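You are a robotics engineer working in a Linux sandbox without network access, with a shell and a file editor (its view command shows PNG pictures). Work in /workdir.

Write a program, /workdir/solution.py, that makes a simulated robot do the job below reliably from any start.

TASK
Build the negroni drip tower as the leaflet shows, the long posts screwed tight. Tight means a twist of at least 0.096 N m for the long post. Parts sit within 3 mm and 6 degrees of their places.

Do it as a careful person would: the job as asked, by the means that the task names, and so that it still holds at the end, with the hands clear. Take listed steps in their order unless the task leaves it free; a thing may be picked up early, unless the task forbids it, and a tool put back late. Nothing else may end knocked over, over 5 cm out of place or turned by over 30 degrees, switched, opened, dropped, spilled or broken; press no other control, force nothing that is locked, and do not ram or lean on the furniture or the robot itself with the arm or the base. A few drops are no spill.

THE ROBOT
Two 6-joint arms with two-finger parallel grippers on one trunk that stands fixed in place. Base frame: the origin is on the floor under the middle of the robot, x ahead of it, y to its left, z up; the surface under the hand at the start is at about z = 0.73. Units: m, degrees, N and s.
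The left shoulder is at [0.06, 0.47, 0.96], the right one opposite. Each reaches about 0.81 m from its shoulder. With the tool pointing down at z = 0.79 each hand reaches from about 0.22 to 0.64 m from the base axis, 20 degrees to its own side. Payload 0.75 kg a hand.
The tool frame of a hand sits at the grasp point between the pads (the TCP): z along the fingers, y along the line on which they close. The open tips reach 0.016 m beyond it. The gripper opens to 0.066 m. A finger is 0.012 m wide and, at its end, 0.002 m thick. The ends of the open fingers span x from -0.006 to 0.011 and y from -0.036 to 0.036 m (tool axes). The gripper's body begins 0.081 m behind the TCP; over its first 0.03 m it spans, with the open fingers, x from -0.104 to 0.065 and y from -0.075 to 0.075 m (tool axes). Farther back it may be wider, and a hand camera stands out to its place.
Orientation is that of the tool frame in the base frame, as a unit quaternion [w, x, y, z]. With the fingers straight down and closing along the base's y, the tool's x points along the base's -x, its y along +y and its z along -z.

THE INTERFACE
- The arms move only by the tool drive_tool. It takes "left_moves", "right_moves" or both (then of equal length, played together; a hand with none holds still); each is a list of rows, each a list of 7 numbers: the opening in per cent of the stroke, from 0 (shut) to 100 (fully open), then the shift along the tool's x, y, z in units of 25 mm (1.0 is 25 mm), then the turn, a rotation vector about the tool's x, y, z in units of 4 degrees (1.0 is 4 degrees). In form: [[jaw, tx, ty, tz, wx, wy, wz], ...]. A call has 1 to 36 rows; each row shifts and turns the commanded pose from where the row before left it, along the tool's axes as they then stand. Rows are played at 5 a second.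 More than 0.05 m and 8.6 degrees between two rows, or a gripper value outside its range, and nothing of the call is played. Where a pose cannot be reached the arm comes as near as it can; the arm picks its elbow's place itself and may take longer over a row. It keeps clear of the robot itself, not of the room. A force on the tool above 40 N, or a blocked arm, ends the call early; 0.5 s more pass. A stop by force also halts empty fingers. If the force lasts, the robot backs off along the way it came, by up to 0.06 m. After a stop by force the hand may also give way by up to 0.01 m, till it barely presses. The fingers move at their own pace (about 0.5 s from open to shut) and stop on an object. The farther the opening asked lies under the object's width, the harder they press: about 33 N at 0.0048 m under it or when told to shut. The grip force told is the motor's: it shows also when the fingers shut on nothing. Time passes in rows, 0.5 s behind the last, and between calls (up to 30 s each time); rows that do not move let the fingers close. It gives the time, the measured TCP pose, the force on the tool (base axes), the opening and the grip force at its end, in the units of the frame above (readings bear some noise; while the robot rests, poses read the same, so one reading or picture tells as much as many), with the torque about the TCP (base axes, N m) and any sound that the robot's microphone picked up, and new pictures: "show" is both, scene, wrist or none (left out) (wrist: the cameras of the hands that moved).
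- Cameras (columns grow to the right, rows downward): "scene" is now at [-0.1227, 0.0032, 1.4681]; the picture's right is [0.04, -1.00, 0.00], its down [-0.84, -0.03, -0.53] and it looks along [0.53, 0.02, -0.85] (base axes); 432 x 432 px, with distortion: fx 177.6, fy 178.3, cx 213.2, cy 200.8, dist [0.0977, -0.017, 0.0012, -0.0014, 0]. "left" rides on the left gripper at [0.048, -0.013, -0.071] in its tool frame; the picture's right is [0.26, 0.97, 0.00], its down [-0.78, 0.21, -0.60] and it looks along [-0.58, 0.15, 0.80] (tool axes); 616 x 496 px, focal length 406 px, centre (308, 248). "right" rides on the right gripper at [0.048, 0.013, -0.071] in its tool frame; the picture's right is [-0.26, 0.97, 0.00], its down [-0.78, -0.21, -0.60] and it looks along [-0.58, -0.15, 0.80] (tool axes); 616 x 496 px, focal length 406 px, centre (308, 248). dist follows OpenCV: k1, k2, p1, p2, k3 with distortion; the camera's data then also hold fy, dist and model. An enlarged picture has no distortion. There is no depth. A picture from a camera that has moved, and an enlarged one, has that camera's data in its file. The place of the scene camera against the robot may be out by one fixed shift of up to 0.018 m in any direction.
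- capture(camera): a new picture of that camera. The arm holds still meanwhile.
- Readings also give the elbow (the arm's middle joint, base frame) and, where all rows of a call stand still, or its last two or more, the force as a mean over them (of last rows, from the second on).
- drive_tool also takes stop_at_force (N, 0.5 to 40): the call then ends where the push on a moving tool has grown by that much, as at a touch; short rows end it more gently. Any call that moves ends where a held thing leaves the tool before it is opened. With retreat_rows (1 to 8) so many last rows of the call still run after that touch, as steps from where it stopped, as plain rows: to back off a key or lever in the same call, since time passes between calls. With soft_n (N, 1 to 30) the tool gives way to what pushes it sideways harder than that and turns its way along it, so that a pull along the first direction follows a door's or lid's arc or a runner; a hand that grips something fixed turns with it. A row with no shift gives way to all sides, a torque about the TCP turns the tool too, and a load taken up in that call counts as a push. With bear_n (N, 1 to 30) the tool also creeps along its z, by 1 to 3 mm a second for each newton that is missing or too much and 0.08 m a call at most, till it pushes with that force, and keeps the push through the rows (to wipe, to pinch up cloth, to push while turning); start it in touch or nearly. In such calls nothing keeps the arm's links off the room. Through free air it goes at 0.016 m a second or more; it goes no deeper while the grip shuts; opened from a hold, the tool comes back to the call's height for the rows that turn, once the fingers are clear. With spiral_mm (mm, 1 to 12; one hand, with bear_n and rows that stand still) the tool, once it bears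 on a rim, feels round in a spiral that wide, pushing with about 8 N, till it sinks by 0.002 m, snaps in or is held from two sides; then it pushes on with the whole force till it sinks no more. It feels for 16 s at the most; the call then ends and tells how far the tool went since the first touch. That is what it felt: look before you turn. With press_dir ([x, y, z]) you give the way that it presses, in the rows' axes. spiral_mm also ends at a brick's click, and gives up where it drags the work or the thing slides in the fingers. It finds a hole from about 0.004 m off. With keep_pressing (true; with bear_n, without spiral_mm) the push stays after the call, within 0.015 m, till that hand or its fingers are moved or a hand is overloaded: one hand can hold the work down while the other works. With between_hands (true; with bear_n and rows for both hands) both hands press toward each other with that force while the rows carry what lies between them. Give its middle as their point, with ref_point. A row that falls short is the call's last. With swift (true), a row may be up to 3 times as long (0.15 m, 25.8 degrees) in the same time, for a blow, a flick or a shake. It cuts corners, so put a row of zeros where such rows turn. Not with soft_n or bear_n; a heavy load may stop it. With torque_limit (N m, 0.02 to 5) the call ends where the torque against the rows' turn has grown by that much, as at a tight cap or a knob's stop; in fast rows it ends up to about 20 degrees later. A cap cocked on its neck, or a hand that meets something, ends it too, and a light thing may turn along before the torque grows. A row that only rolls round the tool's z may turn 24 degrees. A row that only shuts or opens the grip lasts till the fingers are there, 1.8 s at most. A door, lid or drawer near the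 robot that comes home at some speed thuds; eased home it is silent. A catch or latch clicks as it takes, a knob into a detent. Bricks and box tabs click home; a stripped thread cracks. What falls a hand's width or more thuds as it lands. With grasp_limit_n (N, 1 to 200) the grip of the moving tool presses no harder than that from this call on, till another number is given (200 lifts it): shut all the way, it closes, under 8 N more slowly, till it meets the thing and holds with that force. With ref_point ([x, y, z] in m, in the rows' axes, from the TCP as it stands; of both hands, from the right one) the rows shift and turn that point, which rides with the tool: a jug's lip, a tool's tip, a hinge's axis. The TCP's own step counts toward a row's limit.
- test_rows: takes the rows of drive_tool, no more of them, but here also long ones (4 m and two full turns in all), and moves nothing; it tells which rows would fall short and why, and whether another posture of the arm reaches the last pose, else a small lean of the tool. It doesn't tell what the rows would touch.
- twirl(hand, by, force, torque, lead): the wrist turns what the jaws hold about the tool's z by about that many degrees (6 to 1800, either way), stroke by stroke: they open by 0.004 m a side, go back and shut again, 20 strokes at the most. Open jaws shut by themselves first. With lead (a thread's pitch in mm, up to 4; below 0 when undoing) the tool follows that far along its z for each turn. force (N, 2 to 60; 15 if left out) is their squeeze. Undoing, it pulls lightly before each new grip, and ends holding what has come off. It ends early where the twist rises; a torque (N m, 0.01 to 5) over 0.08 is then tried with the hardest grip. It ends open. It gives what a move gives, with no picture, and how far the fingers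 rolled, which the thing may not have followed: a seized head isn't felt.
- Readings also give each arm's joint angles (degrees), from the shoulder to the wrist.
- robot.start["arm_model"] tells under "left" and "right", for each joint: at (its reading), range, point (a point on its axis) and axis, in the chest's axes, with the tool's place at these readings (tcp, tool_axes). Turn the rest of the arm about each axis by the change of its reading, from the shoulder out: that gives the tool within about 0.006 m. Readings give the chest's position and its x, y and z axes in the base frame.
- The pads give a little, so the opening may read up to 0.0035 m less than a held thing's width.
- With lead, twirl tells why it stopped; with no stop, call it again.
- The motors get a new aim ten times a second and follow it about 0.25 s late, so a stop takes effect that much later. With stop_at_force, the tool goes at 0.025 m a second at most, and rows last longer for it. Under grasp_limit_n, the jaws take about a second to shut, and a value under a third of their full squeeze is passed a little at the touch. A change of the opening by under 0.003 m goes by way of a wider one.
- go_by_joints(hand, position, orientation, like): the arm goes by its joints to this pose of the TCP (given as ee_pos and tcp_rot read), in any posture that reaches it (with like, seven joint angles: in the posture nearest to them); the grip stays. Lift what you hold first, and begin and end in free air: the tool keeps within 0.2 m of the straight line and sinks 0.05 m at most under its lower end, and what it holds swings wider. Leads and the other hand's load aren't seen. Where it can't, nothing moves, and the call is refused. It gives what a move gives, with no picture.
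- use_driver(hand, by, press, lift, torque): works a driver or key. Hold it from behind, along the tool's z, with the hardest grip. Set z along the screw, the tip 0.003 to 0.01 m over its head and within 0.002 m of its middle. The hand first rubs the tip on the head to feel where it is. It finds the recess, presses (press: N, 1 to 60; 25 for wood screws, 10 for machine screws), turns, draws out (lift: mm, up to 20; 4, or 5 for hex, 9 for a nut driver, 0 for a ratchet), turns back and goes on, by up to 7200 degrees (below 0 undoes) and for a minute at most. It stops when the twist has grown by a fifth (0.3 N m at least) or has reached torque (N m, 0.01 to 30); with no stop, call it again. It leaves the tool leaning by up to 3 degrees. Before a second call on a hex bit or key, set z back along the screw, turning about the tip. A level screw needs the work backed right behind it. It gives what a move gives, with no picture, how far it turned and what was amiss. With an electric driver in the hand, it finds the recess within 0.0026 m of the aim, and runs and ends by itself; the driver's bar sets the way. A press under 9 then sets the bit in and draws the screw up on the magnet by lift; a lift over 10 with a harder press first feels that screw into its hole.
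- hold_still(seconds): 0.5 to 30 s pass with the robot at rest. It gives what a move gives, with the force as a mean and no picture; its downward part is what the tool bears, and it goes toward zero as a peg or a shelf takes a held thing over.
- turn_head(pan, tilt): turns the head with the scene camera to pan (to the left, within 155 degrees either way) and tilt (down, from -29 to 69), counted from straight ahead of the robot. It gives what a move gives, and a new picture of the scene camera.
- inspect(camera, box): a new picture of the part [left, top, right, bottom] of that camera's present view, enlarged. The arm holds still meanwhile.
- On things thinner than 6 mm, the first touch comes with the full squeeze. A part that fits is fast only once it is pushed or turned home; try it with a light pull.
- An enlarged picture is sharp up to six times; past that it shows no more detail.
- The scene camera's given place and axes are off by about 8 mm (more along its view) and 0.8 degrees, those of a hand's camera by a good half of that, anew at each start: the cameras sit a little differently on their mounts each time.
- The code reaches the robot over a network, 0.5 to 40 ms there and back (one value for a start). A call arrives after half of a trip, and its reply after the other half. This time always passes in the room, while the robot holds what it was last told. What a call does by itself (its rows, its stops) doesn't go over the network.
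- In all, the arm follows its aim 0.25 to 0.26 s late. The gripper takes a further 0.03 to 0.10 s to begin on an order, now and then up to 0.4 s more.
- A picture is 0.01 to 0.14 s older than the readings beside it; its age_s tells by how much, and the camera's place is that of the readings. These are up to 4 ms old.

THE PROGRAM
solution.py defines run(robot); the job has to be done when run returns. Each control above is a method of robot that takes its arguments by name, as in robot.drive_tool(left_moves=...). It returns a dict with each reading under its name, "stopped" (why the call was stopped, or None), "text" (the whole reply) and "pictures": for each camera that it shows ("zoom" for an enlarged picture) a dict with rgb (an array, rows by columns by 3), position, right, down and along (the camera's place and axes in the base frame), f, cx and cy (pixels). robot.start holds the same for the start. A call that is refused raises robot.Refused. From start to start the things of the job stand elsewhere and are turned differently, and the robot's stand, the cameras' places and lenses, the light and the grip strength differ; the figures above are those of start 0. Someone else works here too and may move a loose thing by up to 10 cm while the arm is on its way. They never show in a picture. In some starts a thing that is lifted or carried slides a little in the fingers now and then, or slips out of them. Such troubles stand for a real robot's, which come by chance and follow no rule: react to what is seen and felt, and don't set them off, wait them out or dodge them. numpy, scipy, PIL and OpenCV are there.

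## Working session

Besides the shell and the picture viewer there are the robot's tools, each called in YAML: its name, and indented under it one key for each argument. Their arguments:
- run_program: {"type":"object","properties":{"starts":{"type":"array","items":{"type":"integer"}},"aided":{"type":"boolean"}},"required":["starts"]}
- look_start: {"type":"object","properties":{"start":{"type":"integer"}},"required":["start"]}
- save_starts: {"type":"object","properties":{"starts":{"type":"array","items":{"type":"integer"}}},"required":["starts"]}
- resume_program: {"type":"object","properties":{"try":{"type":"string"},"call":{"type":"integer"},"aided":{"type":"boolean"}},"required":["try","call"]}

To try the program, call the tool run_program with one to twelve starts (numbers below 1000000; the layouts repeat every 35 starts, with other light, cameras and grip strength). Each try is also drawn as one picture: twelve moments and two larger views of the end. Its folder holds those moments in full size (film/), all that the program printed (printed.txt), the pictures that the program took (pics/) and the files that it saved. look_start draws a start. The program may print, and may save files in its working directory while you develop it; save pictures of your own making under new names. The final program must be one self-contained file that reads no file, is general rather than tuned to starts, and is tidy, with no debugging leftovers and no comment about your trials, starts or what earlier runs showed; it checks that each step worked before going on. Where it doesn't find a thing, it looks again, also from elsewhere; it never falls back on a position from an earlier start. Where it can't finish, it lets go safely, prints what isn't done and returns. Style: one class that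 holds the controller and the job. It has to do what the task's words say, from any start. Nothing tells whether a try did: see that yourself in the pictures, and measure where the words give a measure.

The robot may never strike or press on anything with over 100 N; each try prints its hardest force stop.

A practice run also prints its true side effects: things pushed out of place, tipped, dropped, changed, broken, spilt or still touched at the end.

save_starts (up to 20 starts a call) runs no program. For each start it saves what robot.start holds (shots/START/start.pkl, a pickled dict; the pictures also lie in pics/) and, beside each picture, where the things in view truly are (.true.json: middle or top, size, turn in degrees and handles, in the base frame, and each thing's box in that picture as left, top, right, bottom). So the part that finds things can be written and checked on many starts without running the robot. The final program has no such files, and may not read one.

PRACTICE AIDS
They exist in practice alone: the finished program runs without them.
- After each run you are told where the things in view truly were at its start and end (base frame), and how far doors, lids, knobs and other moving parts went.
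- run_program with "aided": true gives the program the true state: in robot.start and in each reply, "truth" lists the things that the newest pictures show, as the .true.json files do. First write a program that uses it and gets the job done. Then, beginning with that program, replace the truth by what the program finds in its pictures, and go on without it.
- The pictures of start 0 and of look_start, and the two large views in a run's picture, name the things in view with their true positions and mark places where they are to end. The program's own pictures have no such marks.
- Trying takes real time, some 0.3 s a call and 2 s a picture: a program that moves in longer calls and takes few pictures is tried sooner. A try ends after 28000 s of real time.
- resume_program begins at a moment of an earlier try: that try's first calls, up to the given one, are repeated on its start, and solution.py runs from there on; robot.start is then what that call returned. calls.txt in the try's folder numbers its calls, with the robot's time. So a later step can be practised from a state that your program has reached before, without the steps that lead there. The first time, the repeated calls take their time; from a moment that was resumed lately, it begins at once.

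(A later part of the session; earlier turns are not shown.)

```bash
cd /workdir; cat src/b_sight.py
```

```text
# ---------------------------------------------------------------- pictures

def project(view, camera, points):
    local = (points - camera[:3, 3]) @ camera[:3, :3]
    return local[..., :2] / np.maximum(local[..., 2:], 1.0) * view.f + view.centre


def colours(rgb):
    """Logarithmic brightness, two colour differences and the blue channel, lightly smoothed."""
    log = cv2.GaussianBlur(np.log(rgb.astype(np.float32) + 12), (0, 0), 0.8)
    red, green, blue = cv2.split(log)
    return cv2.merge([(red + green + blue) / 3, 1.8 * (red - green), 1.2 * ((red + green) / 2 - blue), blue])


def sample(image, pixels, mode=cv2.INTER_LINEAR):
    pixels = pixels.astype(np.float32)
    return cv2.remap(image, pixels[..., 0], pixels[..., 1], mode, borderMode=cv2.BORDER_REPLICATE)


def edge_maps(image, scale, looks):
    """For each look and each of eight directions, how clearly such an edge or line crosses each pixel."""
    dx, dy = (cv2.Sobel(image[..., :3], cv2.CV_32F, *order, scale=0.25) for order in ((1, 0), (0, 1)))
    xx, xy, yy = (dx * dx).sum(2), (dx * dy).sum(2), (dy * dy).sum(2)
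    blue, reach = cv2.GaussianBlur(image[..., 3], (0, 0), 0.5), LINE_WIDTH * scale / 2 + 1.6
    maps = []
    for look in range(looks):
        planes = []
        for angle in np.arange(8) * np.pi / 8:
            cos, sin = np.cos(angle), np.sin(angle)
            if look == EDGE:
                planes.append(np.sqrt(np.maximum(xx * cos * cos + 2 * xy * cos * sin + yy * sin * sin, 0)))
            else:
                line = blue if look == BRIGHT_LINE else -blue
                sides = [cv2.warpAffine(line, np.float32([[1, 0, way * cos], [0, 1, way * sin]]), line.shape[::-1],
                                        borderMode=cv2.BORDER_REPLICATE) for way in (-reach, reach)]
                planes.append(line - np.maximum(*sides))
        maps += [np.maximum(planes[k] - 0.7 * np.maximum(planes[k - 4], 0), 0) for k in range(8)]
    return [(m * m / (m * m + 0.07 ** 2)).astype(np.float32) for m in maps]


def spread(maps, radius):
    """The maps widened by a radius in pixels, less their local mean so that clutter does not score."""
    result = []
    for plane in maps:
        if radius >= 2:
            plane = cv2.dilate(cv2.blur(plane, (2, 2)), np.ones((int(radius) + 1,) * 2, np.uint8))
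        size = int(6 * radius + 7) | 1
        result.append(cv2.GaussianBlur(plane, (0, 0), 0.6 * radius) - 0.8 * cv2.blur(plane, (size, size)))
    return np.array(result)


def map_index(normals, looks):
    return np.round(np.arctan2(normals[:, 1], normals[:, 0]) / (np.pi / 8)).astype(int) % 8 + 8 * looks


def find_edges(image, pixels, normals, looks, scale, window):
    """For each outline point: the offset along its normal of the likeliest edge, and that edge's strength."""
    flank = int(round(LINE_WIDTH * min(scale, CLOSE_UP) + 3.2))
    offsets = np.arange(-2 * window - flank, 2 * window + flank + 1) / 2
    along = normals[:, ::-1] * (1, -1)
    line = pixels[:, None] + offsets[:, None] * normals[:, None]
    profile = sum(sample(image, line + way * along[:, None]) for way in (-1.4, 0, 1.4)) / 3
    slope = norm(profile[:, flank + 2:2 - flank, :3] - profile[:, flank - 2:-2 - flank, :3])
    blue = cv2.GaussianBlur(profile[..., 3], (7, 1), 1.0) * np.where(looks == DARK_LINE, -1, 1)[:, None]
    ridge = blue[:, flank:-flank] - np.maximum(blue[:, :-2 * flank], blue[:, 2 * flank:])
    noise = np.percentile(slope, 25, axis=1, keepdims=True)
    strength = np.where(looks[:, None] == EDGE, slope, ridge) - np.minimum(noise, 1.5 * np.median(noise)) + 0.012
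    offsets = offsets[flank:-flank]
    peaks = (strength[:, 1:-1] >= strength[:, :-2]) & (strength[:, 1:-1] >= strength[:, 2:])
    merit = peaks * np.minimum(strength[:, 1:-1], 0.25) * np.exp(-(offsets[1:-1] / window) ** 2)
    row, best = np.arange(len(pixels)), merit.argmax(1) + 1
    before, top, after = (strength[row, best + k] for k in (-1, 0, 1))
    fine = np.clip(0.5 * (before - after) / np.minimum(before - 2 * top + after, -1e-6), -1, 1)
    return offsets[best] + fine / 2, top * peaks[row, best - 1]


def behind(body, eye, points, margin):
    """Whether the sight lines from the eye to the points (in the body's frame) pass through the convex body."""
    start = body.planes[:, :3] @ eye + body.planes[:, 3] - margin
    rate = (points - eye) @ body.planes[:, :3].T
    crossing = -start / np.where(np.abs(rate) < 1e-9, 1e-9, rate)
    enter = np.where(rate < 0, crossing, 0).max(1)
    leave = np.where(rate >= 0, crossing, 1).min(1)
    return enter < leave


def material_maps(image):
    """For each material, how well each pixel's colour suits it."""
    pixels = image[::4, ::4, :3].reshape(-1, 3)
    pixels = pixels[pixels[:, 0] > np.percentile(pixels[:, 0], 90) - 1.0]
    greenest = np.median(pixels[pixels[:, 1] <= np.percentile(pixels[:, 1], 15)], axis=0)
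    colour = image[..., :3] - np.median(pixels[norm((pixels - greenest)[:, 1:]) < 0.12], axis=0)
    maps = {name: np.max([np.clip(1 - np.maximum(np.float32(low) - colour, colour - np.float32(high)).max(2) / 0.08, 0, 1)
                          for low, high in ranges], axis=0) for name, ranges in MATERIALS.items()}
    blue = image[..., 3]
    lines = blue - cv2.morphologyEx(blue, cv2.MORPH_OPEN, np.ones((5, 5), np.uint8))
    colourless = (colour[..., 1] < 0.55) & (colour[..., 2] < 0.35)
    maps["glass"] = cv2.dilate(np.clip(lines / 0.05 - 1, 0, 1) * colourless, np.ones((5, 5), np.uint8))
    return maps


class Failure(Exception):
    """A step could not be done."""


class TowerBuilder:
    """Holds the estimate of the world, the arm controller and the job."""

    def __init__(self, robot):
        self.robot = robot
        self.random = np.random.default_rng(0)
        self.mean, self.covariance = np.zeros(0), np.zeros((0, 0))
        self.things, self.arms = {}, {}
        self.scene = Record(mount=self.new_state([1.0 * DEG] * 3 + [11.0] * 3), given=np.eye(4))
        for hand in SIDE:
            self.arms[hand] = Record(
                offsets=self.new_state(np.array([1.2, 0.5, 0.4, 3.8, 2.0, 3.0]) * DEG),
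                stand=self.new_state([0.4 * DEG, 0.4 * DEG, 0, 4.0, 4.0, 2.5]),
                mount=self.new_state([0.35 * DEG] * 3 + [3.5, 3.5, 6.0]), jitter=self.new_state(JITTER),
                exact=False, held=None, width=0.0, jaw=OPEN, bias=np.zeros((2, 6)), way=np.zeros(6, int))
        for name in ("base", *FIXTURES, *SEATS):
            kind = "full rack" if name == "rack" else name.rstrip(" 12")
            self.things[name] = Record(kind=kind, shape=SHAPES[kind], index=self.new_state(np.zeros(6)),
                                       frame=np.eye(4), parent=None, lost=True, hints=[], decoys=[],
                                       tight=False, reseated=0)
        self.table_rays = self.site = self.label_side = None
        self.calibrated = False
        self.take(robot.start)
        for arm in self.arms.values():
            arm.command = arm.read

    # ------------------------------------------------------------ the estimate

    def new_state(self, deviations):
        """Adds unknowns to the filter and gives their indices."""
        index = np.arange(len(self.mean), len(self.mean) + len(deviations))
        self.mean = np.pad(self.mean, (0, len(index)))
        self.covariance = np.pad(self.covariance, (0, len(index)))
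        self.forget(index, deviations)
        return index

    def forget(self, index, deviations):
        self.mean[index] = self.covariance[index, :] = self.covariance[:, index] = 0
        self.covariance[index, index] = np.square(deviations)

    def fade(self, index, deviations, kept):
        """Keeps only a part of what is known of these unknowns."""
        self.mean[index] *= kept
        self.covariance[index, :] *= kept
        self.covariance[:, index] *= kept
        self.covariance[index, index] += (1 - kept ** 2) * np.square(deviations)

    def put(self, name, frame, deviations, parent=None, pivot=None):
        """Starts a thing afresh at a pose within its parent: the world (None), a hand or another thing.

        The deviations are turns about the pivot and shifts, both in the parent's axes.
        """
        thing = self.things[name]
        thing.frame, thing.parent, thing.lost = frame, parent, False
        self.forget(thing.index, np.zeros(6))
        self.doubt(name, deviations, pivot)

    def doubt(self, name, deviations, pivot=None):
        """Adds to the uncertainty of a thing's pose."""
        thing = self.things[name]
        pivot = apply(thing.frame, thing.shape.centre) if pivot is None else pivot
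        ways = adjoint(inverse(thing.frame) @ shift(*pivot)) * deviations
        self.covariance[np.ix_(thing.index, thing.index)] += ways @ ways.T

    def saved(self):
        return self.mean.copy(), self.covariance.copy(), {name: copy(thing) for name, thing in self.things.items()}

    def restore(self, state):
        self.mean, self.covariance = state[0].copy(), state[1].copy()
        for name, thing in state[2].items():
            vars(self.things[name]).update(vars(thing))

    def locate(self, name):
        """The true pose of a hand's tool or of a thing, and how it twists with the unknowns."""
        change = np.zeros((6, len(self.mean)))
        if name is None:
            return np.eye(4), change
        if name in SIDE:
            return self.locate_tool(name, self.arms[name].q)
        thing = self.things[name]
        parent, change = self.locate(thing.parent)
        change[:, thing.index] = adjoint(parent @ thing.frame)
        return parent @ thing.frame @ nudge(self.mean[thing.index]), change

    def stand_error(self, hand):
        """The small motion by which a whole arm sits off its given place."""
        return SHOULDER[hand] @ nudge(self.mean[self.arms[hand].stand]) @ inverse(SHOULDER[hand])

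    def locate_tool(self, hand, q):
        arm, side, stand = self.arms[hand], SIDE[hand], self.stand_error(hand)
        frames = [stand @ frame for frame in links(hand, q + self.mean[arm.offsets])]
        change = np.zeros((6, len(self.mean)))
        for index, frame, axis in zip(arm.offsets, frames, (2, 1, 1, 2, 1, 2)):
            change[:, index] = adjoint(frame)[:, axis] * (side if axis == 2 else 1)
        change[:, arm.stand] = adjoint(SHOULDER[hand])
        change[:, arm.jitter] = adjoint(frames[-1])
        return frames[-1] @ nudge(self.mean[arm.jitter]), change

    def where(self, name):
        return self.locate(name)[0]

    def locate_camera(self, camera, q=None):
        if camera == "scene":
            nominal, change, index = self.scene.given, self.locate(None)[1], self.scene.mount
        else:
            tool, change = self.locate_tool(camera, self.arms[camera].q if q is None else q)
            nominal, index = tool @ CAMERA_ON_HAND[camera], self.arms[camera].mount
        change[:, index] = adjoint(nominal)
        return nominal @ nudge(self.mean[index]), change

    def take(self, reply):
        """Takes over the readings of a reply, and gives views of its pictures."""
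        for hand, arm in self.arms.items():
            if hand + "_ee_pos" in reply:
                rotation = Rotation.from_quat(np.roll(reply[hand + "_tcp_rot"], -1)).as_matrix()
                arm.read = pose(rotation, 1000 * np.array(reply[hand + "_ee_pos"]))
                arm.q = joints_for(hand, arm.read)
                arm.gap, arm.squeeze = 1000 * reply[hand + "_finger_gap"], reply[hand + "_finger_force"]
                arm.force, arm.torque = np.array(reply[hand + "_force"]), np.array(reply[hand + "_torque"])
        return {camera: self.view_of(camera, picture) for camera, picture in reply.get("pictures", {}).items()
                if camera != "zoom"}

    def view_of(self, camera, picture):
        axes = Rotation.from_matrix(np.array([picture[key] for key in ("right", "down", "along")]).T).as_matrix()
        if camera == "scene":
            self.scene.given = pose(axes, 1000 * np.array(picture["position"]))
        else:
            arm = self.arms[camera]
            arm.read = pose(axes @ CAMERA_ON_HAND[camera][:3, :3].T, arm.read[:3, 3])
            arm.q = joints_for(camera, arm.read)
        return Record(camera=camera, rgb=picture["rgb"], image=colours(picture["rgb"]), f=picture["f"],
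                      centre=np.array([picture["cx"], picture["cy"]]) - 0.5)

    # ------------------------------------------------------------ fitting shapes to pictures

    def bodies(self, hand, q=None, gap=None):
        """The convex bodies of an arm with their frames: fingers, hand, forearm, upper arm."""
        arm = self.arms[hand]
        q, gap = arm.q if q is None else q, arm.gap if gap is None else gap
        stand = self.stand_error(hand)
        frames = [stand @ frame for frame in links(hand, q + self.mean[arm.offsets])]
        tool = frames[-1]
        return ([(finger, tool @ shift(y=side * gap / 2)) for finger, side in zip(FINGERS, (-1, 1))]
                + [(body, tool) for body in HAND] + [(FOREARM, frames[3] @ shift(z=-300)), (UPPER_ARM, frames[1])])

    def screened(self, eye, points, name):
        """Which points of a thing lie behind the thing itself, and which behind other things."""
        by_itself, by_others = np.zeros(len(points), bool), behind(PLATE, eye, points, 3.0)
        rays = unit(eye - points)
        for other, thing in self.things.items():
            if thing.shape.glass or thing.lost and other != name:
                continue
            frame, result = self.where(other), by_itself if other == name else by_others
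            offset = apply(frame, thing.shape.centre) - points
            nearest = (offset * rays).sum(1)
            radius = thing.shape.radius + 1
            close = ~result & (nearest > -radius) & (norm(offset - nearest[:, None] * rays) < radius)
            if close.any():
                first = np.maximum(nearest[close] - radius, 0.9 if other == name else 3.0)
                depths = first[:, None] + np.linspace(0, 1, 56) ** 1.3 * (nearest[close] + radius - first)[:, None]
                probes = points[close, None] + depths[..., None] * rays[close, None]
                for piece in thing.shape.pieces:
                    inside = distance_to(piece, apply(inverse(frame @ piece.frame), probes)).min(1)
                    result[close] |= inside < (-0.4 if other == name else 0.4)
        return by_itself, by_others

    def hidden(self, view, eye, points, name):
        """The same, with the arms among the other things."""
        by_itself, by_others = self.screened(eye, points, name)
        for hand in SIDE:
            own = hand == view.camera
            for body, frame in self.bodies(hand)[:2 if own else None]:
                back = inverse(frame)
                by_others |= behind(body, apply(back, eye), apply(back, points), 1.0 if own else 3.0)
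        return by_itself, by_others

    def in_view(self, view, name):
        shape = self.things[name].shape
        camera = self.locate_camera(view.camera)[0]
        local = apply(inverse(camera) @ self.where(name), shape.points[::7])
        pixels = project(view, np.eye(4), local)
        return ((pixels > 0) & (pixels < view.image.shape[1::-1]) & (local[:, 2:] > 20)).all(1).sum() > 2

    def outline(self, view, name, occlusion=True):
        """Points on the visible edges of a thing, in its own frame, with their tangents."""
        thing, camera = self.things[name], self.locate_camera(view.camera)[0]
        frame, eye = self.where(name), camera[:3, 3]
        scale = view.f / norm(apply(frame, thing.shape.centre) - eye)
        step = max(3.0 / scale, thing.shape.radius / 28, 1.2)
        parts = []
        for piece in thing.shape.pieces:
            edges = turned_edges if piece.round else board_edges
            for points, tangents, look in edges(piece, apply(inverse(frame @ piece.frame), eye), step, scale > CLOSE_UP):
                parts.append(np.c_[apply(piece.frame, points), tangents @ piece.frame[:3, :3].T,
                                   np.full(len(points), look)])
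        parts, share = np.vstack(parts), 1.0
        if occlusion:
            world = apply(frame, parts[:, :3])
            pixels = project(view, camera, world)
            keep = (pixels > 3).all(1) & (pixels < np.array(view.image.shape[1::-1]) - 4).all(1)
            by_itself, by_others = self.hidden(view, eye, world, name)
            keep &= ((world - eye) @ camera[:3, 2] > 20) & ~by_itself & ~by_others
            parts, share = parts[keep], keep.sum() / max((~by_itself).sum(), 1)
        return Record(name=name, points=parts[:, :3], tangents=parts[:, 3:6], looks=parts[:, 6].astype(int),
                      scale=scale, share=share)

    def trace(self, view, outline):
        """An outline's pixels and normals, their motion with a nudge of the thing, and that nudge's unknowns."""
        camera, camera_change = self.locate_camera(view.camera)
        frame, change = self.locate(outline.name)
        relative = inverse(camera) @ frame
        local = apply(relative, outline.points)
        lens = np.zeros((len(local), 2, 3))
        lens[:, 0, 0] = lens[:, 1, 1] = 1
        lens[:, :, 2] = -local[:, :2] / local[:, 2:]
        lens = lens * (view.f / local[:, 2])[:, None, None] @ relative[:3, :3]
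        tangents = unit(np.einsum("nij,nj->ni", lens, outline.tangents))
        arms = outline.points - self.things[outline.name].shape.centre
        motion = np.concatenate([np.cross(arms[:, None], lens), lens], axis=2)
        centre = frame @ shift(*self.things[outline.name].shape.centre)
        return Record(pixels=local[:, :2] / local[:, 2:] * view.f + view.centre, normals=tangents[:, ::-1] * (1, -1),
                      motion=motion, change=adjoint(inverse(centre)) @ (change - camera_change),
                      eye=apply(inverse(centre), camera[:3, 3]))

    def search(self, view, outlines, most):
        """Moves the estimate, within its uncertainty and so many pixels, to where the outlines best meet the picture's edges."""
        traces = [self.trace(view, outline) for outline in outlines]
        change = np.vstack([trace.change for trace in traces])
        variances, ways = np.linalg.eigh(change @ self.covariance @ change.T)
        ways = ways[:, variances > 1e-12] / np.sqrt(variances[variances > 1e-12])
        states = self.covariance @ change.T @ ways
        stride = 1 + sum(len(outline.points) for outline in outlines) // 400
        moves = np.vstack([trace.motion @ (trace.change @ states) for trace in traces])[::stride]
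        pixels = np.vstack([trace.pixels for trace in traces])[::stride]
        planes = np.concatenate([map_index(trace.normals, outline.looks)
                                 for trace, outline in zip(traces, outlines)])[::stride]
        _, sizes, axes = np.linalg.svd(moves.reshape(-1, moves.shape[2]) / np.sqrt(len(moves)), full_matrices=False)
        if sizes[0] < 0.7:
            return
        axes, sizes = axes[sizes > 0.3], sizes[sizes > 0.3]
        axes, sizes = axes * np.minimum(most / sizes, 1)[:, None], np.minimum(sizes, most)
        moves, states = (moves @ axes.T).astype(np.float32), states @ axes.T
        margin = 3.5 * norm(sizes) + 20
        low = np.maximum(pixels.min(0) - margin, 0).astype(int)
        high = np.minimum(pixels.max(0) + margin, view.image.shape[1::-1]).astype(int)
        maps = edge_maps(view.image[low[1]:high[1], low[0]:high[0]], min(outlines[0].scale, CLOSE_UP), planes.max() // 8 + 1)
        radius = 2.0 ** np.clip(np.round(np.log2(sizes[0] / 5)), 0, 3)
        guesses = self.random.normal(size=(int(np.clip(400 * sizes[0], 1000, 9000)), len(sizes))) * 1.25
        guesses[0] = 0
        while radius >= 1:
            field = np.pad(spread(maps, radius), ((0, 0), (1, 1), (1, 1)))
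            for reach in (1.0, 0.6, 0.35):
                at = (pixels - low + 1.5).astype(np.float32) + np.tensordot(guesses.astype(np.float32), moves, (1, 2))
                at = np.clip(at, 0, high - low + 1).astype(np.int32)
                scores = field[planes, at[..., 1], at[..., 0]].mean(1) - 0.003 * (guesses ** 2).sum(1)
                best = guesses[np.argsort(-scores)[:int(20 * radius)]]
                steps = self.random.normal(size=(900, len(sizes))) * np.minimum(reach * radius * 1.3 / sizes, 0.7)
                guesses = np.vstack([best, best[self.random.integers(len(best), size=900)] + steps])
            radius /= 2
        self.mean = self.mean + states @ best[0]

    def refine(self, view, outlines, prior, window):
        """One step of the filter from the edges near the outlines. Gives the covariance and each one's support."""
        changes, weights, pulls, support = [], [], [], {}
        for outline in outlines:
            trace = self.trace(view, outline)
            offsets, strength = find_edges(view.image, trace.pixels, trace.normals, outline.looks,
                                           outline.scale, window + int(outline.scale / 3))
            tolerance = max(0.3 * window, 0.25 * outline.scale)
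            weight = np.clip((strength - 0.025) / 0.05, 0, 1) / (1 + (offsets / tolerance) ** 2) ** 2
            support[outline.name] = np.mean((strength > 0.04) & (np.abs(offsets) < max(1.1, 0.45 * outline.scale)))
            weight *= min(1.0, 80 / len(weight)) / max(0.6, 0.2 * outline.scale) ** 2
            rows = np.einsum("ni,nij->nj", trace.normals, trace.motion)
            information = rows.T @ (rows * weight[:, None])
            depth_error = np.r_[0, 0, 0, trace.eye * self.things[outline.name].shape.size_error]
            model_error = np.diag(np.square(MODEL_ERROR)) + np.outer(depth_error, depth_error)
            floor = np.linalg.inv(np.eye(6) + information @ model_error)
            changes.append(trace.change)
            weights.append(floor @ information)
            pulls.append(floor @ rows.T @ (weight * offsets))
        change, weight = np.vstack(changes), block_diag(*weights)
        gain = self.covariance @ change.T @ np.linalg.inv(np.eye(len(change))
                                                          + weight @ change @ self.covariance @ change.T)
        self.mean = prior + gain @ (np.concatenate(pulls) + weight @ change @ (self.mean - prior))
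        covariance = self.covariance - gain @ weight @ change @ self.covariance
        return (covariance + covariance.T) / 2, support

    def keep_above_table(self, name):
        """Where a fit has left a loose thing sunk in the table, lifts it the way that its pose is least sure."""
        thing = self.things[name]
        for _ in range(3 if thing.parent is None and name in SEATS else 0):
            frame, change = self.locate(name)
            points = apply(frame, thing.shape.points)
            lowest = points[points[:, 2].argmin()]
            rise = np.r_[np.cross(lowest, UP), UP] @ change[:, thing.index]
            way = self.covariance[np.ix_(thing.index, thing.index)] @ rise
            self.mean[thing.index] += way * max(TABLE - lowest[2], 0) / (rise @ way + 0.1)

    def observe(self, view, names, least=0.42, most=99.0):
        """Fits things to a view together. Gives their support: None where too little of them can be seen."""
        prior = self.mean.copy()

        def outlines_of(names):
            outlines = (self.outline(view, name) for name in names if self.in_view(view, name))
            return [outline for outline in outlines if len(outline.points) >= 22]

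        outlines = outlines_of(names)
        result = dict.fromkeys(names)
        if outlines:
            self.search(view, outlines, most)
            outlines = outlines_of(names)
        while outlines:
            for window in (3, 3, 2, 2):
                covariance, support = self.refine(view, outlines, prior, window)
            result.update(support)
            if min(support.values()) >= least:
                self.covariance = covariance
                for outline in outlines:
                    self.keep_above_table(outline.name)
                return result
            outlines = [outline for outline in outlines if support[outline.name] >= least]
        self.mean = prior
        return result
```

```bash
cd /workdir; cat src/c_motion.py
```

```text
    # ------------------------------------------------------------ moving the arms

    def joints_at(self, hand, tool):
        """The joint readings at which the tool truly has this pose."""
        arm = self.arms[hand]
        plain = inverse(self.stand_error(hand)) @ tool @ inverse(nudge(self.mean[arm.jitter]))
        return joints_for(hand, plain) - self.mean[arm.offsets]

    def lag(self, hand, q):
        arm = self.arms[hand]
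        return (joint_lag(q) + arm.bias)[arm.way, range(6)]

    def lose_command(self, hand):
        """After the robot has moved a hand by itself, its command is only roughly known."""
        arm = self.arms[hand]
        arm.exact, arm.command = False, links(hand, arm.q - self.lag(hand, arm.q))[-1]

    def renew_command(self, hand):
        """Makes the command known exactly again, without much of a move."""
        arm = self.arms[hand]
        command = links(hand, arm.q - self.lag(hand, arm.q))[-1]
        self.take(self.robot.go_by_joints(
            hand=hand, position=list(command[:3, 3] / 1000), like=list(np.insert(arm.q / DEG, 2, 0)),
            orientation=list(np.roll(Rotation.from_matrix(command[:3, :3]).as_quat(), 1))))
        arm.exact, arm.command = True, command

    def drive(self, hand, commands, **options):
        """Plays commanded poses as rows. Gives the hand camera's view where one was asked for."""
        arm, views = self.arms[hand], {}
        for first in range(0, len(commands), 36):
            rows = []
            for command in commands[first:first + 36]:
                step = inverse(arm.command) @ command
                rotation = Rotation.from_matrix(step[:3, :3]).as_rotvec()
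                rows.append([100 * arm.jaw / OPEN, *step[:3, 3] / 25, *rotation / (4 * DEG)])
                arm.command = command
            reply = self.robot.drive_tool(**{hand + "_moves": np.array(rows).tolist()}, **options)
            views = self.take(reply)
            if reply["stopped"] or "out of reach" in reply["text"]:
                self.lose_command(hand)
            if reply["stopped"] and "torque grew" not in reply["stopped"]:
                raise Failure(f"the {hand} arm was stopped: {reply['stopped']}")
        return views.get(hand)

    def follow(self, hand, path, free=True):
        """Takes the joints through these readings, one a row, leading each joint by its friction."""
        arm = self.arms[hand]
        start, turned_at, commands = arm.q, arm.q.copy(), []
        for k, q in enumerate(path):
            ahead = path[min(k + 2, len(path) - 1)] - turned_at
            arm.way = np.where(np.abs(ahead) > 0.07 * DEG, ahead > 0, arm.way)
            turned_at = np.where(arm.way, np.maximum(turned_at, q), np.minimum(turned_at, q))
            command = links(hand, q - self.lag(hand, q))[-1]
            last = commands[-1] if commands else arm.command
            count = int(max(norm(command[:3, 3] - last[:3, 3]) / 48, norm(rotation_between(last, command)) / 0.145)) + 1
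            commands += [between(last, command, (n + 1) / count) for n in range(count)]
        self.fade(arm.jitter, JITTER, np.exp(-norm(path[-1] - start) / 0.4))
        self.drive(hand, commands + commands[-1:])
        if free:
            error = arm.q - path[-1]
            sliding = (np.abs(arm.q - start) > 0.15 * DEG) | (error * (2 * arm.way - 1) > 0)
            arm.bias[arm.way, range(6)] += np.where(sliding, 0.6, 0.4) * np.clip(error, -0.6 * DEG, 0.6 * DEG)
            arm.bias = np.clip(arm.bias, -0.8 * DEG, 0.8 * DEG)

    def line(self, hand, start, end, pace):
        """Joint readings along a straight line between two true poses, a pace apart."""
        count = int(max(norm(end[:3, 3] - start[:3, 3]) / pace, norm(rotation_between(start, end)) / (0.006 * pace))) + 1
        return [self.joints_at(hand, between(start, end, (k + 1) / count)) for k in range(count)]

    def slide(self, hand, tool, pace=10.0, free=True):
        """Moves the tool in a straight line to a true pose."""
        path = self.line(hand, self.where(hand), tool, pace)
        if min(joint_room(q) for q in path) < -7 * DEG:
            raise Failure(f"the {hand} arm cannot reach")
        self.follow(hand, path, free)

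    def settle(self, hand, tool, point=(0, 0, 0), tolerance=0.6, tries=4):
        """Corrects the pose till a point that rides with the tool is in its place."""
        for _ in range(tries):
            now = self.where(hand)
            error = (apply(tool, point) - apply(now, point)) * (1, 1, 0.5)
            if norm(error) < tolerance and norm(rotation_between(now, tool)) < 0.8 * DEG:
                return
            self.follow(hand, [self.joints_at(hand, tool)])

    def set_jaw(self, hand, opening):
        arm = self.arms[hand]
        arm.jaw = min(opening, OPEN)
        self.drive(hand, [arm.command] * 3)

    def hand_view(self, hand):
        return self.drive(hand, [self.arms[hand].command], show="wrist")

    # ------------------------------------------------------------ keeping clear

    def surroundings(self, hand, but=(), parked=False):
        """Point clouds of all that this arm could hit."""
        clouds = [cloud(apply(self.where(name), self.things[name].shape.points)) for name in self.known(but)
                  if self.things[name].parent != hand]
        clouds += [cloud(stroke((PLATE_FRONT, y, PLATE_TOP), (PLATE_FRONT, y + 200, PLATE_TOP), 6)[0])
                   for y in range(-600, 600, 200)]
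        for body, frame in self.bodies(OTHER[hand], PARKED if parked else None):
            corners, parts = apply(frame, body.points), np.linspace(0, 1, 9)[:, None]
            clouds.append(cloud(np.vstack([a + parts * (b - a) for a, b in itertools.combinations(corners, 2)])))
        return surround(clouds)

    def gaps(self, hand, q, jaw, around, load=(), ease=3.0):
        """Distances from the arm's bodies and its load to the table and to things near. Fingers may come closer."""
        bodies = self.bodies(hand, q, jaw)
        bodies += [(body, bodies[2][1] @ frame) for body, frame in load]
        result = []
        for k, (body, frame) in enumerate(bodies):
            x, _, z = apply(frame, body.points).T
            over_table = np.minimum(z - TABLE, np.maximum(z - PLATE_TOP, x - PLATE_FRONT)).min()
            result += [gap + ease * (k < 2) for gap in (over_table, *body_gaps(body, frame, around))]
        return np.array(result)

    def grasp_of(self, name):
        """The pose of a held thing in its hand."""
        thing = self.things[name]
        return thing.frame @ nudge(self.mean[thing.index])

    def load(self, hand):
        """The body that a hand holds, if any, with its pose in the hand."""
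        name = self.arms[hand].held
        return [(self.things[name].shape.body, self.grasp_of(name))] if name else []

    def route(self, hand, goal, margin):
        """Joint readings to pass through, on straight joint moves, to get to the goal clear of everything."""
        arm, around, load = self.arms[hand], self.surroundings(hand), self.load(hand)
        jaw = arm.gap if arm.held else max(arm.gap, arm.jaw)
        ends = [(links(hand, q)[-1][:3, 3], self.gaps(hand, q, jaw, around, load).min()) for q in (arm.q, goal)]

        def clear(a, b):
            count = int(np.abs(b - a) @ LEVERS / 14) + 1
            for k in self.random.permutation(count):
                q = a + (b - a) * (k + 1) / count
                position = links(hand, q)[-1][:3, 3]
                needed = min(margin, *(gap - 1.5 + 0.25 * max(norm(position - end) - 30, 0) for end, gap in ends))
                if position[0] < 130 or self.gaps(hand, q, jaw, around, load).min() < needed:
                    return False
            return True

        def shortened(path):
            far = next(k for k in range(len(path) - 1, 0, -1) if k == 1 or clear(path[0], path[k]))
            return [path[far]] + (shortened(path[far:]) if far < len(path) - 1 else [])

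        def ways_out(q):
            tool, paths = self.locate_tool(hand, q)[0], [[q]]
            for frame in (shift(z=35) @ tool, shift(z=90) @ tool, tool @ shift(z=-BACK)):
                via = self.joints_at(hand, frame)
                paths += [[q, via]] * bool(joint_room(via) > 0 and np.abs(via - q).max() < 1 and clear(q, via))
            for path, height in itertools.product(paths[:], np.array([7, 15, 26]) * DEG):
                via = np.clip(path[-1] + height * np.array([0, -1.3, 0.6, 0, 0.5, 0]), JOINT_LOW, JOINT_HIGH)
                paths += [path + [via]] * clear(path[-1], via)
            return paths

        if clear(arm.q, goal):
            return [goal]
        trees = ways_out(arm.q), ways_out(goal)
        pairs = [(np.abs(np.diff(first + last[::-1], axis=0)).sum(0) @ LEVERS, first, last)
                 for first, last in itertools.product(*trees)]
        for _, first, last in sorted(pairs, key=lambda pair: pair[0]):
            if clear(first[-1], last[-1]):
                return shortened(first + last[::-1])
        for attempt in range(900):
            own, other = trees[attempt % 2], trees[1 - attempt % 2]
            branch = own[self.random.integers(len(own))]
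            step = self.random.normal((0, -10, 8, 0, 2, 0), (12, 10, 14, 8, 10, 15)) * DEG
            via = branch[-1] + self.random.uniform(0.2, 1.2) * (step + self.random.uniform(0, 0.4) * (other[0][0] - branch[-1]))
            via = np.clip(via, JOINT_LOW, JOINT_HIGH)
            if clear(branch[-1], via):
                own.append(branch + [via])
                nearest = min(other, key=lambda path: np.abs(path[-1] - via) @ LEVERS)
                if clear(via, nearest[-1]):
                    path = own[-1] + nearest[::-1]
                    return shortened(path[::-1] if attempt % 2 else path)
        raise Failure(f"no free way for the {hand} arm")

    def travel(self, hand, goal, margin=22.0):
        """Moves the arm through free air to these joint readings."""
        arm, path = self.arms[hand], []
        if not arm.exact:
            self.renew_command(hand)
        start = arm.q
        for via in self.route(hand, goal, margin):
            count = int(max(np.abs(via - start) @ LEVERS / 38, np.abs(via - start).max() / (5.5 * DEG))) + 2
            parts = np.linspace(0, 1, count + 1)[1:]
            path += [start + (via - start) * (part - np.sin(2 * np.pi * part) / 18) for part in parts] + [via]
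            start = via
        self.follow(hand, path)

    def park(self, hand):
        if np.abs(self.arms[hand].q - PARKED).max() > 4 * DEG:
            self.travel(hand, PARKED)
```

```bash
cd /workdir; cat src/d_hands.py
```

```text
    # ------------------------------------------------------------ planning grasps

    def grasps(self, name, start, width, lowest, top, upended=False):
        """Yields a cost, a key shared by grasps that differ only by a turn about the thing's axis, and a tool pose.

        A far or upended thing gets a finer choice, and under a lying one the fingertips stay off the table.
        """
        thing = self.things[name]
        flip = shift(z=thing.shape.height) @ turn(0, np.pi) if upended else np.eye(4)
        start = start @ flip
        lying = tilt_of(start) > 15 * DEG
        fine = upended or min(from_shoulder(hand, start[:3, 3])[0] for hand in SIDE) > 670
        if thing.shape.round:
            turns = np.arange(0, 360, 7.5 if fine else 15) * DEG + lying * np.arctan2(start[2, 1], start[2, 0])
            keys = [(tilt, 0, 0, 0) for tilt in (0, 10, 20, 30, 40, 50, 60, 75, 90, 105, 120)]
            bands = (99, 12, 8.5) if fine else (12,)
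            keys += [(tilt, 0, max(top - lowest - band, 0), 0) for band in bands
                     for tilt in (range(28, 66, 3) if fine else (35, 45, 55)) if band == 99 or top - lowest > band + 1]
        else:
            turns = (0, np.pi)
            variants = [(0, 0, 0), (-22, 0, 0), (22, 0, 0), (0, 5, 0), (0, 3, -5), (0, 3, 5), (0, 3, -10), (0, 3, 10)]
            keys = [(tilt, *variant) for tilt in (0, 10, 20, 30, 40) for variant in variants]
        keys = sorted({(way * tilt, *variant) for tilt, *variant in keys for way in (-1, 1)})
        for key in keys:
            tilt, along, higher, lean = key
            cos, corner = max(np.cos(tilt * DEG), 0), 5 * abs(np.sin(tilt * DEG))
            floor = lowest + higher
            depth = np.clip((top - 2 - floor - corner) / max(cos, 0.6), 4, 12 if cos > 0.5 else 7)
            if lying:
                depth = min(depth, max(4.0, (width / 2 - 3 - 5.5 * cos) / max(corner / 5, 0.1)))
            height = min(floor + depth * cos + corner, top - 1) if cos > 0.4 else (floor + top) / 2
            pad = shift(0 if thing.kind == "long post" else -PAD_X, 0, depth - PAD_TIP)
            cost = (tilt / 28) ** 2 + (tilt > 0) + abs(along) / 12 + min(higher, 5) + abs(lean) / 2
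            for angle in turns:
                knob_hidden = 1 + np.cos(angle) + (90 if upended else 6) * np.sin(angle) ** 4 if name == "valve" else 0
                yield (cost + knob_hidden, (*key, upended), flip @ turn(2, angle) @ shift(along, 0, height)
                       @ turn(1, np.pi + tilt * DEG) @ turn(0, lean * DEG) @ pad)

    def strain(self, hand, tool, rise):
        """How awkward it is to work at this tool pose, lift from it and draw back; with the joint readings."""
        readings = []
        for frame in (tool, shift(z=rise) @ tool, tool @ shift(z=-BACK)):
            readings.append(self.joints_at(hand, frame))
            if joint_room(readings[-1]) < -2 * DEG or np.abs(readings[-1] - readings[0]).max() > 50 * DEG:
                return np.inf, None
        q = readings[0] / DEG
        tight = max(0, 22 - min(joint_room(reading) for reading in readings) / DEG)
        return (tight / 11) ** 2 + (max(0, 60 - q[2]) / 20) ** 2 + (q[3] / 50) ** 2 + (q[5] / 130) ** 2, readings

    def crowding(self, hand, readings, jaw, around):
        gaps = [self.gaps(hand, q, jaw, around) for q in readings]
        if min(gap.min() for gap in gaps) < 4:
            return np.inf
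        return sum((np.maximum(16 - gap, 0) ** 2 / 70 + np.maximum(7 - gap, 0) ** 2 / 2).sum() for gap in gaps)

    def plan_place(self, name, hand, width, grasp, goal, around):
        """The cost of the easiest of a goal's poses for a thing held so, and that pose.

        A thing that is laid down is turned about its axis so that the fingers stay level.
        """
        frames, points = goal.frames, self.things[name].shape.points
        if tilt_of(frames[0]) > 15 * DEG:
            spins = [turn(2, np.arctan2(grasp[0, 1], grasp[1, 1]) + half) for half in (0, np.pi)]
            spin = min(spins, key=lambda spin: (frames[0] @ spin @ grasp)[2, 2])
            rise = apply(frames[0], points)[:, 2].min() - apply(frames[0] @ spin, points)[:, 2].min()
            frames = [shift(z=rise) @ frame @ spin for frame in frames]
        options = [(*self.strain(hand, frame @ grasp, goal.depth + HOVER), frame) for frame in frames
                   if (frame @ grasp)[2, 2] < -0.2]
        best = np.inf, None
        for cost, readings, frame in sorted(options, key=lambda option: option[0]):
            if cost >= best[0]:
                break
            cost += self.crowding(hand, readings, opening_for(width), around)
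            if cost < best[0]:
                best = cost, frame
        return best

    def picks(self, name, start):
        """The ways within reach to grip a thing at this pose, the easiest first. Their crowding is left open."""
        form, result = self.things[name].shape, []
        for grip in form.grips + form.head_grips * bool(tilt_of(start) > UPENDED):
            for hand, (cost, key, grasp) in itertools.product(SIDE, self.grasps(name, start, *grip)):
                tool = start @ grasp
                strain, readings = self.strain(hand, tool, LIFT) if abs(tool[2, 1]) < 0.35 and tool[2, 2] < -0.2 else (0, None)
                if readings:
                    result.append(Record(cost=cost + strain + 10 * abs(tool[2, 1]), hand=hand, width=grip[0], grasp=grasp,
                                         key=(hand, grip[0], key), readings=readings, crowding=None))
        return sorted(result, key=lambda pick: pick.cost)

    def plan_move(self, name, picks, goal, least=np.inf):
        """The best of these picks to take a thing to a goal, with the whole cost; None where none costs less than this."""
        own = surround([cloud(self.things[name].shape.points)])
        around = {hand: self.surroundings(hand, but=[name], parked=True) for hand in SIDE}
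        best, placings = None, {}
        for pick in picks:
            hand, width, grasp = pick.hand, pick.width, pick.grasp
            if pick.cost + (pick.crowding or 0) >= least:
                continue
            if pick.key not in placings or len(goal.frames) <= 2:
                free = min(body_gaps(body, grasp, own)[0] for body in HAND) >= 4
                placings[pick.key] = self.plan_place(name, hand, width, grasp, goal, around[hand])[0] if free else np.inf
            cost = pick.cost + placings[pick.key]
            if cost < least:
                if pick.crowding is None:
                    pick.crowding = self.crowding(hand, pick.readings, opening_for(width), around[hand])
                if cost + pick.crowding < least:
                    least = cost + pick.crowding
                    best = Record(cost=least, hand=hand, grasp=grasp, width=width)
        return best

    # ------------------------------------------------------------ looking

    def study(self, view, names):
        """Fits these things to a view, and then the others that it shows. Gives the support of all."""
        support = self.observe(view, names)
        return self.observe(view, self.known(but=names)) | support

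    def refit(self, view, names, loosen, good, gain):
        """Fits things as they were and, unless that fit is good, again with their pose loosened.

        Keeps the second fit only where it is better by the gain. Gives the support, and whether they have moved.
        """
        def mean_of(support):
            return np.mean([value for value in support.values() if value is not None] or [good])

        before, steady = self.saved(), self.observe(view, names)
        if mean_of(steady) >= good:
            return steady, False
        after = self.saved()
        self.restore(before)
        loosen()
        moved = self.observe(view, names)
        if any(moved.values()) and mean_of(moved) > max(mean_of(steady) + gain, 0.42):
            return moved, True
        self.restore(after)
        return steady, False

    def check_grip(self, view, name):
        """Fits a held thing. Gives whether it has slid in the fingers."""
        def loosen():
            self.put(name, self.grasp_of(name), SLID, self.things[name].parent, pivot=(PAD_X, 0, 8))

        return self.refit(view, [name], loosen, good=0.93, gain=0.07)[1]

    def tower(self):
        return [name for name, thing in self.things.items() if "base" in (name, thing.parent)]

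    def uncovered(self):
        """The parts in the tower that have no other above them."""
        parts = [name for name in SEATS if self.things[name].parent == "base"]
        return [name for k, name in enumerate(parts)
                if not any(name in SHELVES or other in SHELVES or SEATS[other][0] == SEATS[name][0] for other in parts[k + 1:])]

    def check_tower(self, view):
        """Fits the tower, which may have crept a little or been pushed. Gives the support of its parts."""
        self.doubt("base", CREPT)
        support = self.refit(view, self.tower(), lambda: self.doubt("base", PUSHED), good=0.7, gain=0.12)[0]
        held = self.arms[view.camera].held
        through_glass = held and self.things[held].shape.glass
        if max((value for value in support.values() if value is not None), default=1.0) < (0.18 if through_glass else 0.35):
            self.miss("base")
        return support

    def viewpoints(self, hand, point, distances, count):
        """Yields joint readings at which the hand's camera looks at a point, with the camera's place."""
        bearing = from_shoulder(hand, point)[1]
        for sideways, outward, roll in self.random.normal((0, -10, 0), (22, 25, 75), (count, 3)) * DEG:
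            aim = turn(2, bearing) @ turn(0, sideways) @ turn(1, np.pi - outward) @ turn(2, roll) @ CAMERA_ON_HAND[hand]
            camera = pose(aim[:3, :3], point) @ turn(0, 9 * DEG) @ shift(z=-self.random.uniform(*distances)) @ turn(0, -9 * DEG)
            q = self.joints_at(hand, camera @ inverse(CAMERA_ON_HAND[hand]))
            if joint_room(q) > 4 * DEG and abs(q[3]) < 70 * DEG and unit(camera[:3, 3] - point)[2] > 0.45:
                yield q, camera[:3, 3]

    def free_views(self, options, margin):
        """Yields those of the options (merit, hand, joint readings, ...) where the arm has room, the best first."""
        around = {hand: self.surroundings(hand, parked=True) for hand in SIDE}
        for option in sorted(options, key=lambda option: -option[0]):
            hand, q = option[1:3]
            if links(hand, q)[-1][0, 3] > 170 and self.gaps(hand, q, OPEN, around[hand]).min() > margin + 10:
                yield option

    def visit(self, options, margin):
        """Goes to the best free one of the options and gives the view from there."""
        for _, hand, q in self.free_views(options, margin):
            self.park(OTHER[hand])
            self.arms[hand].jaw = OPEN
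            self.travel(hand, q, margin)
            return self.hand_view(hand)
        raise Failure("there is no free place to look from")

    def look_at(self, points, merit, name=None, distance=210):
        """A view of some points of a thing, from about this distance. The merit rates the direction to the camera."""
        centre = points.mean(0)
        options = [(merit(unit(eye - centre)) - np.abs(q - self.arms[hand].q).max() / 15 - farther / 100, hand, q, eye)
                   for hand in SIDE for farther, count in ((0, 900), (60, 300), (120, 300))
                   for q, eye in self.viewpoints(hand, centre, distance + farther + np.array([-28, 30]), count)]
        view = self.visit([(rating - 2 * self.screened(eye, points, name)[1].mean(), hand, q)
                           for rating, hand, q, eye in itertools.islice(self.free_views(options, 28), 150)], 28)
        self.observe(view, self.boards(), least=0.6)
        return view

    def boards(self):
        return [name for name in self.known(but=["leaflet"]) if not self.things[name].shape.round]

    def calibrate(self, hand):
        """Looks at the boards from the places that tell most about the errors of the arm and its camera."""
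        for _ in range(7):
            options = []
            for name in set(self.boards()) - {"shelf rest"}:
                frame, change = self.locate(name)
                centre = frame @ shift(z=self.things[name].shape.height)
                for q, _ in self.viewpoints(hand, centre[:3, 3], (200, 340), 300 if name == "base" else 120):
                    rows = adjoint(inverse(centre)) @ (change - self.locate_camera(hand, q)[1])
                    rows /= np.array([0.4 * DEG] * 3 + [0.7] * 3)[:, None]
                    gain = np.linalg.slogdet(np.eye(6) + rows @ self.covariance @ rows.T)[1]
                    options.append((gain - np.abs(q - self.arms[hand].q).max() / 3 + (name == "base"), hand, q))
            self.study(self.visit(options, 55), self.boards())

    # ------------------------------------------------------------ picking and placing

    def look_before(self, hand, name):
        """Makes sure, from close by, that a thing is still there, unless it has just been found again at this very place."""
        thing = self.things[name]
        found_again = any(norm((hint - self.where(name))[:3, 3]) < 6 for hint in thing.hints[:1])
        self.doubt(name, [0, 0, 0 if thing.shape.round else 0.5 * DEG, 1.5, 1.5, 0])
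        support = self.study(self.hand_view(hand), [name])[name]
        if support is not None and support < thing.shape.least_support and not found_again:
            self.miss(name)

    def pick(self, name, plan):
        """Looks at a thing from close by, grips it and lifts it."""
        hand, grasp, arm = plan.hand, plan.grasp, self.arms[plan.hand]
        self.park(OTHER[hand])
        arm.width, arm.jaw = plan.width, opening_for(plan.width)
        self.travel(hand, self.joints_at(hand, self.where(name) @ grasp @ shift(z=-BACK)))
        self.look_before(hand, name)
        tool = self.where(name) @ grasp
        self.slide(hand, tool @ shift(z=-0.6 * BACK))
        self.slide(hand, tool, pace=8)
        self.settle(hand, tool, tolerance=0.9, tries=3)
        self.grip(name, hand)
        self.slide(hand, shift(z=LIFT) @ self.where(hand), pace=7, free=False)

    def grip(self, name, hand):
        """Shuts the fingers on a thing, which they centre and more or less square between them."""
        arm, thing = self.arms[hand], self.things[name]
        self.set_jaw(hand, 0)
        if not -5 < arm.gap - arm.width < 2.5:
            self.set_jaw(hand, opening_for(arm.width))
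            self.miss(name)
        frame, across = inverse(self.where(hand)) @ self.where(name), np.array([0.0, 1.0, 0.0])
        pad = apply(inverse(frame), (PAD_X, 0, 8))
        touch = pad * ((0, 0, 1) if thing.shape.round else (1, 0, 1))
        side = unit(frame[1, :3] * (1, 1, 0)) if thing.shape.round else across * np.sign(frame[1, 1])
        squaring = np.cross(frame[:3, :3] @ side, across)
        squared = nudge([*squaring, 0, 0, 0]) @ frame
        squared[:3, 3] += apply(frame, touch) * (1, 0, 1) - apply(squared, touch)
        thing.hints = [self.where(name)]
        self.put(name, squared, np.add(IN_HAND, [*0.6 * np.abs(squaring), 0, 0, 0]), hand, pivot=(PAD_X, 0, 8))
        if name == "valve":
            spin = thing.index[2]
            self.covariance[spin, spin] += (4 * DEG) ** 2
        arm.held = name

    def release(self, hand, parent, frame):
        """Opens the fingers and draws the hand back. The thing is taken to rest in its parent at this pose."""
        arm, name = self.arms[hand], self.arms[hand].held
        self.put(name, frame, [0.4 * DEG, 0.4 * DEG, 0, 0.6, 0.6, 0.4], parent)
        arm.held = None
        self.set_jaw(hand, opening_for(arm.width))
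        self.slide(hand, self.where(hand) @ shift(z=-BACK), pace=8, free=False)

    def tool_for(self, name, frame):
        """The tool pose that brings a held thing to this pose."""
        return frame @ inverse(self.grasp_of(name))

    def carry_low(self, name, frame):
        """Keeps a held thing near the table on its way to the foot of the tower, so that it could not fall far."""
        hand, form = self.things[name].parent, self.things[name].shape
        around, away = self.surroundings(hand), (self.where(name) - frame)[:3, 3] * (1, 1, 0)
        for height, distance, swing in itertools.product((40, 65), (110, 140, 170), (0, -25, 25)):
            via = shift(*apply(turn(2, swing * DEG), distance * unit(away))) @ frame
            via[2, 3] += TABLE + height - apply(via, form.points)[:, 2].min()
            q = self.joints_at(hand, self.tool_for(name, via))
            if norm(away) > distance + 50 and frame[2, 3] > via[2, 3] + 30 and joint_room(q) > 0:
                if self.gaps(hand, q, self.arms[hand].gap, around, self.load(hand)).min() > 24:
                    return self.travel(hand, q, margin=18)

    def hover(self, name, goal):
        """Carries a held thing to just above its goal. Gives the pose it is to get, within the goal's parent."""
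        hand = self.things[name].parent
        self.check_grip(self.hand_view(hand), name)
        grasp = inverse(self.grasp_of(name))
        for fall in (0,) if goal.parent else (0, 4, 9):
            raised = Record(depth=goal.depth, frames=[shift(z=fall) @ frame for frame in goal.frames])
            frame = self.plan_place(name, hand, self.arms[hand].width, grasp, raised, self.surroundings(hand))[1]
            if frame is not None:
                break
        else:
            raise Failure(f"the {name} cannot be set down as it is held")
        seat = inverse(self.where(goal.parent)) @ frame
        self.things[name].hints.append(frame)
        if goal.parent:
            self.carry_low(name, frame)
        self.travel(hand, self.joints_at(hand, shift(z=goal.depth + HOVER) @ self.tool_for(name, frame)))
        return seat

    def lower(self, name, goal, seat, aside, swing):
        """Lines a held thing up over its seat by sight and lets it down. Gives how much too high it stays.

        While it enters, it is swung to and fro about its axis, so that it slides down the chamfers.
        """
        hand = self.things[name].parent

        def tool(height, angle=0.0):
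            return self.tool_for(name, shift(*aside, height) @ self.where(goal.parent) @ seat @ turn(2, angle))

        while swing > 0.2 * DEG and min(joint_room(self.joints_at(hand, tool(0, way * swing))) for way in (-1, 1)) < 0:
            swing /= 2
        for height in (13, 7) if goal.parent else (13,):
            view = self.hand_view(hand)
            slid = self.check_grip(view, name)
            if goal.parent:
                self.check_tower(view)
            if slid:
                self.slide(hand, tool(goal.depth + 18), pace=5)
            self.slide(hand, tool(goal.depth + height), pace=5)
        for height in (5, 4, 3.5, 3) if goal.parent else ():
            if height < 5 and norm(self.offset(name, goal, seat)[:2] - aside) < 0.6:
                break
            self.follow(hand, [self.joints_at(hand, tool(goal.depth + height))])
        height = self.offset(name, goal, seat)[2]
        for _ in range(5):
            entering = height > goal.depth - 5 and goal.parent
            end = max(goal.depth - 7, -3) if entering else -3
            rows = 16 if entering and swing else int((height - end) / 3) + 1
            path = [tool(height + (end - height) * k / rows, bool(entering) * swing * np.sin(k * np.pi / 4))
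                    for k in range(1, rows + 1)]
            self.follow(hand, [self.joints_at(hand, frame) for frame in path], free=False)
            self.check_grip(self.hand_view(hand), name)
            last, (*aside, height) = height, self.offset(name, goal, seat)
            if height < 1.8 or height > last - 1 or not goal.parent:
                break
        return height

    def offset(self, name, goal, seat):
        return (self.where(name) - self.where(goal.parent) @ seat)[:3, 3]
```

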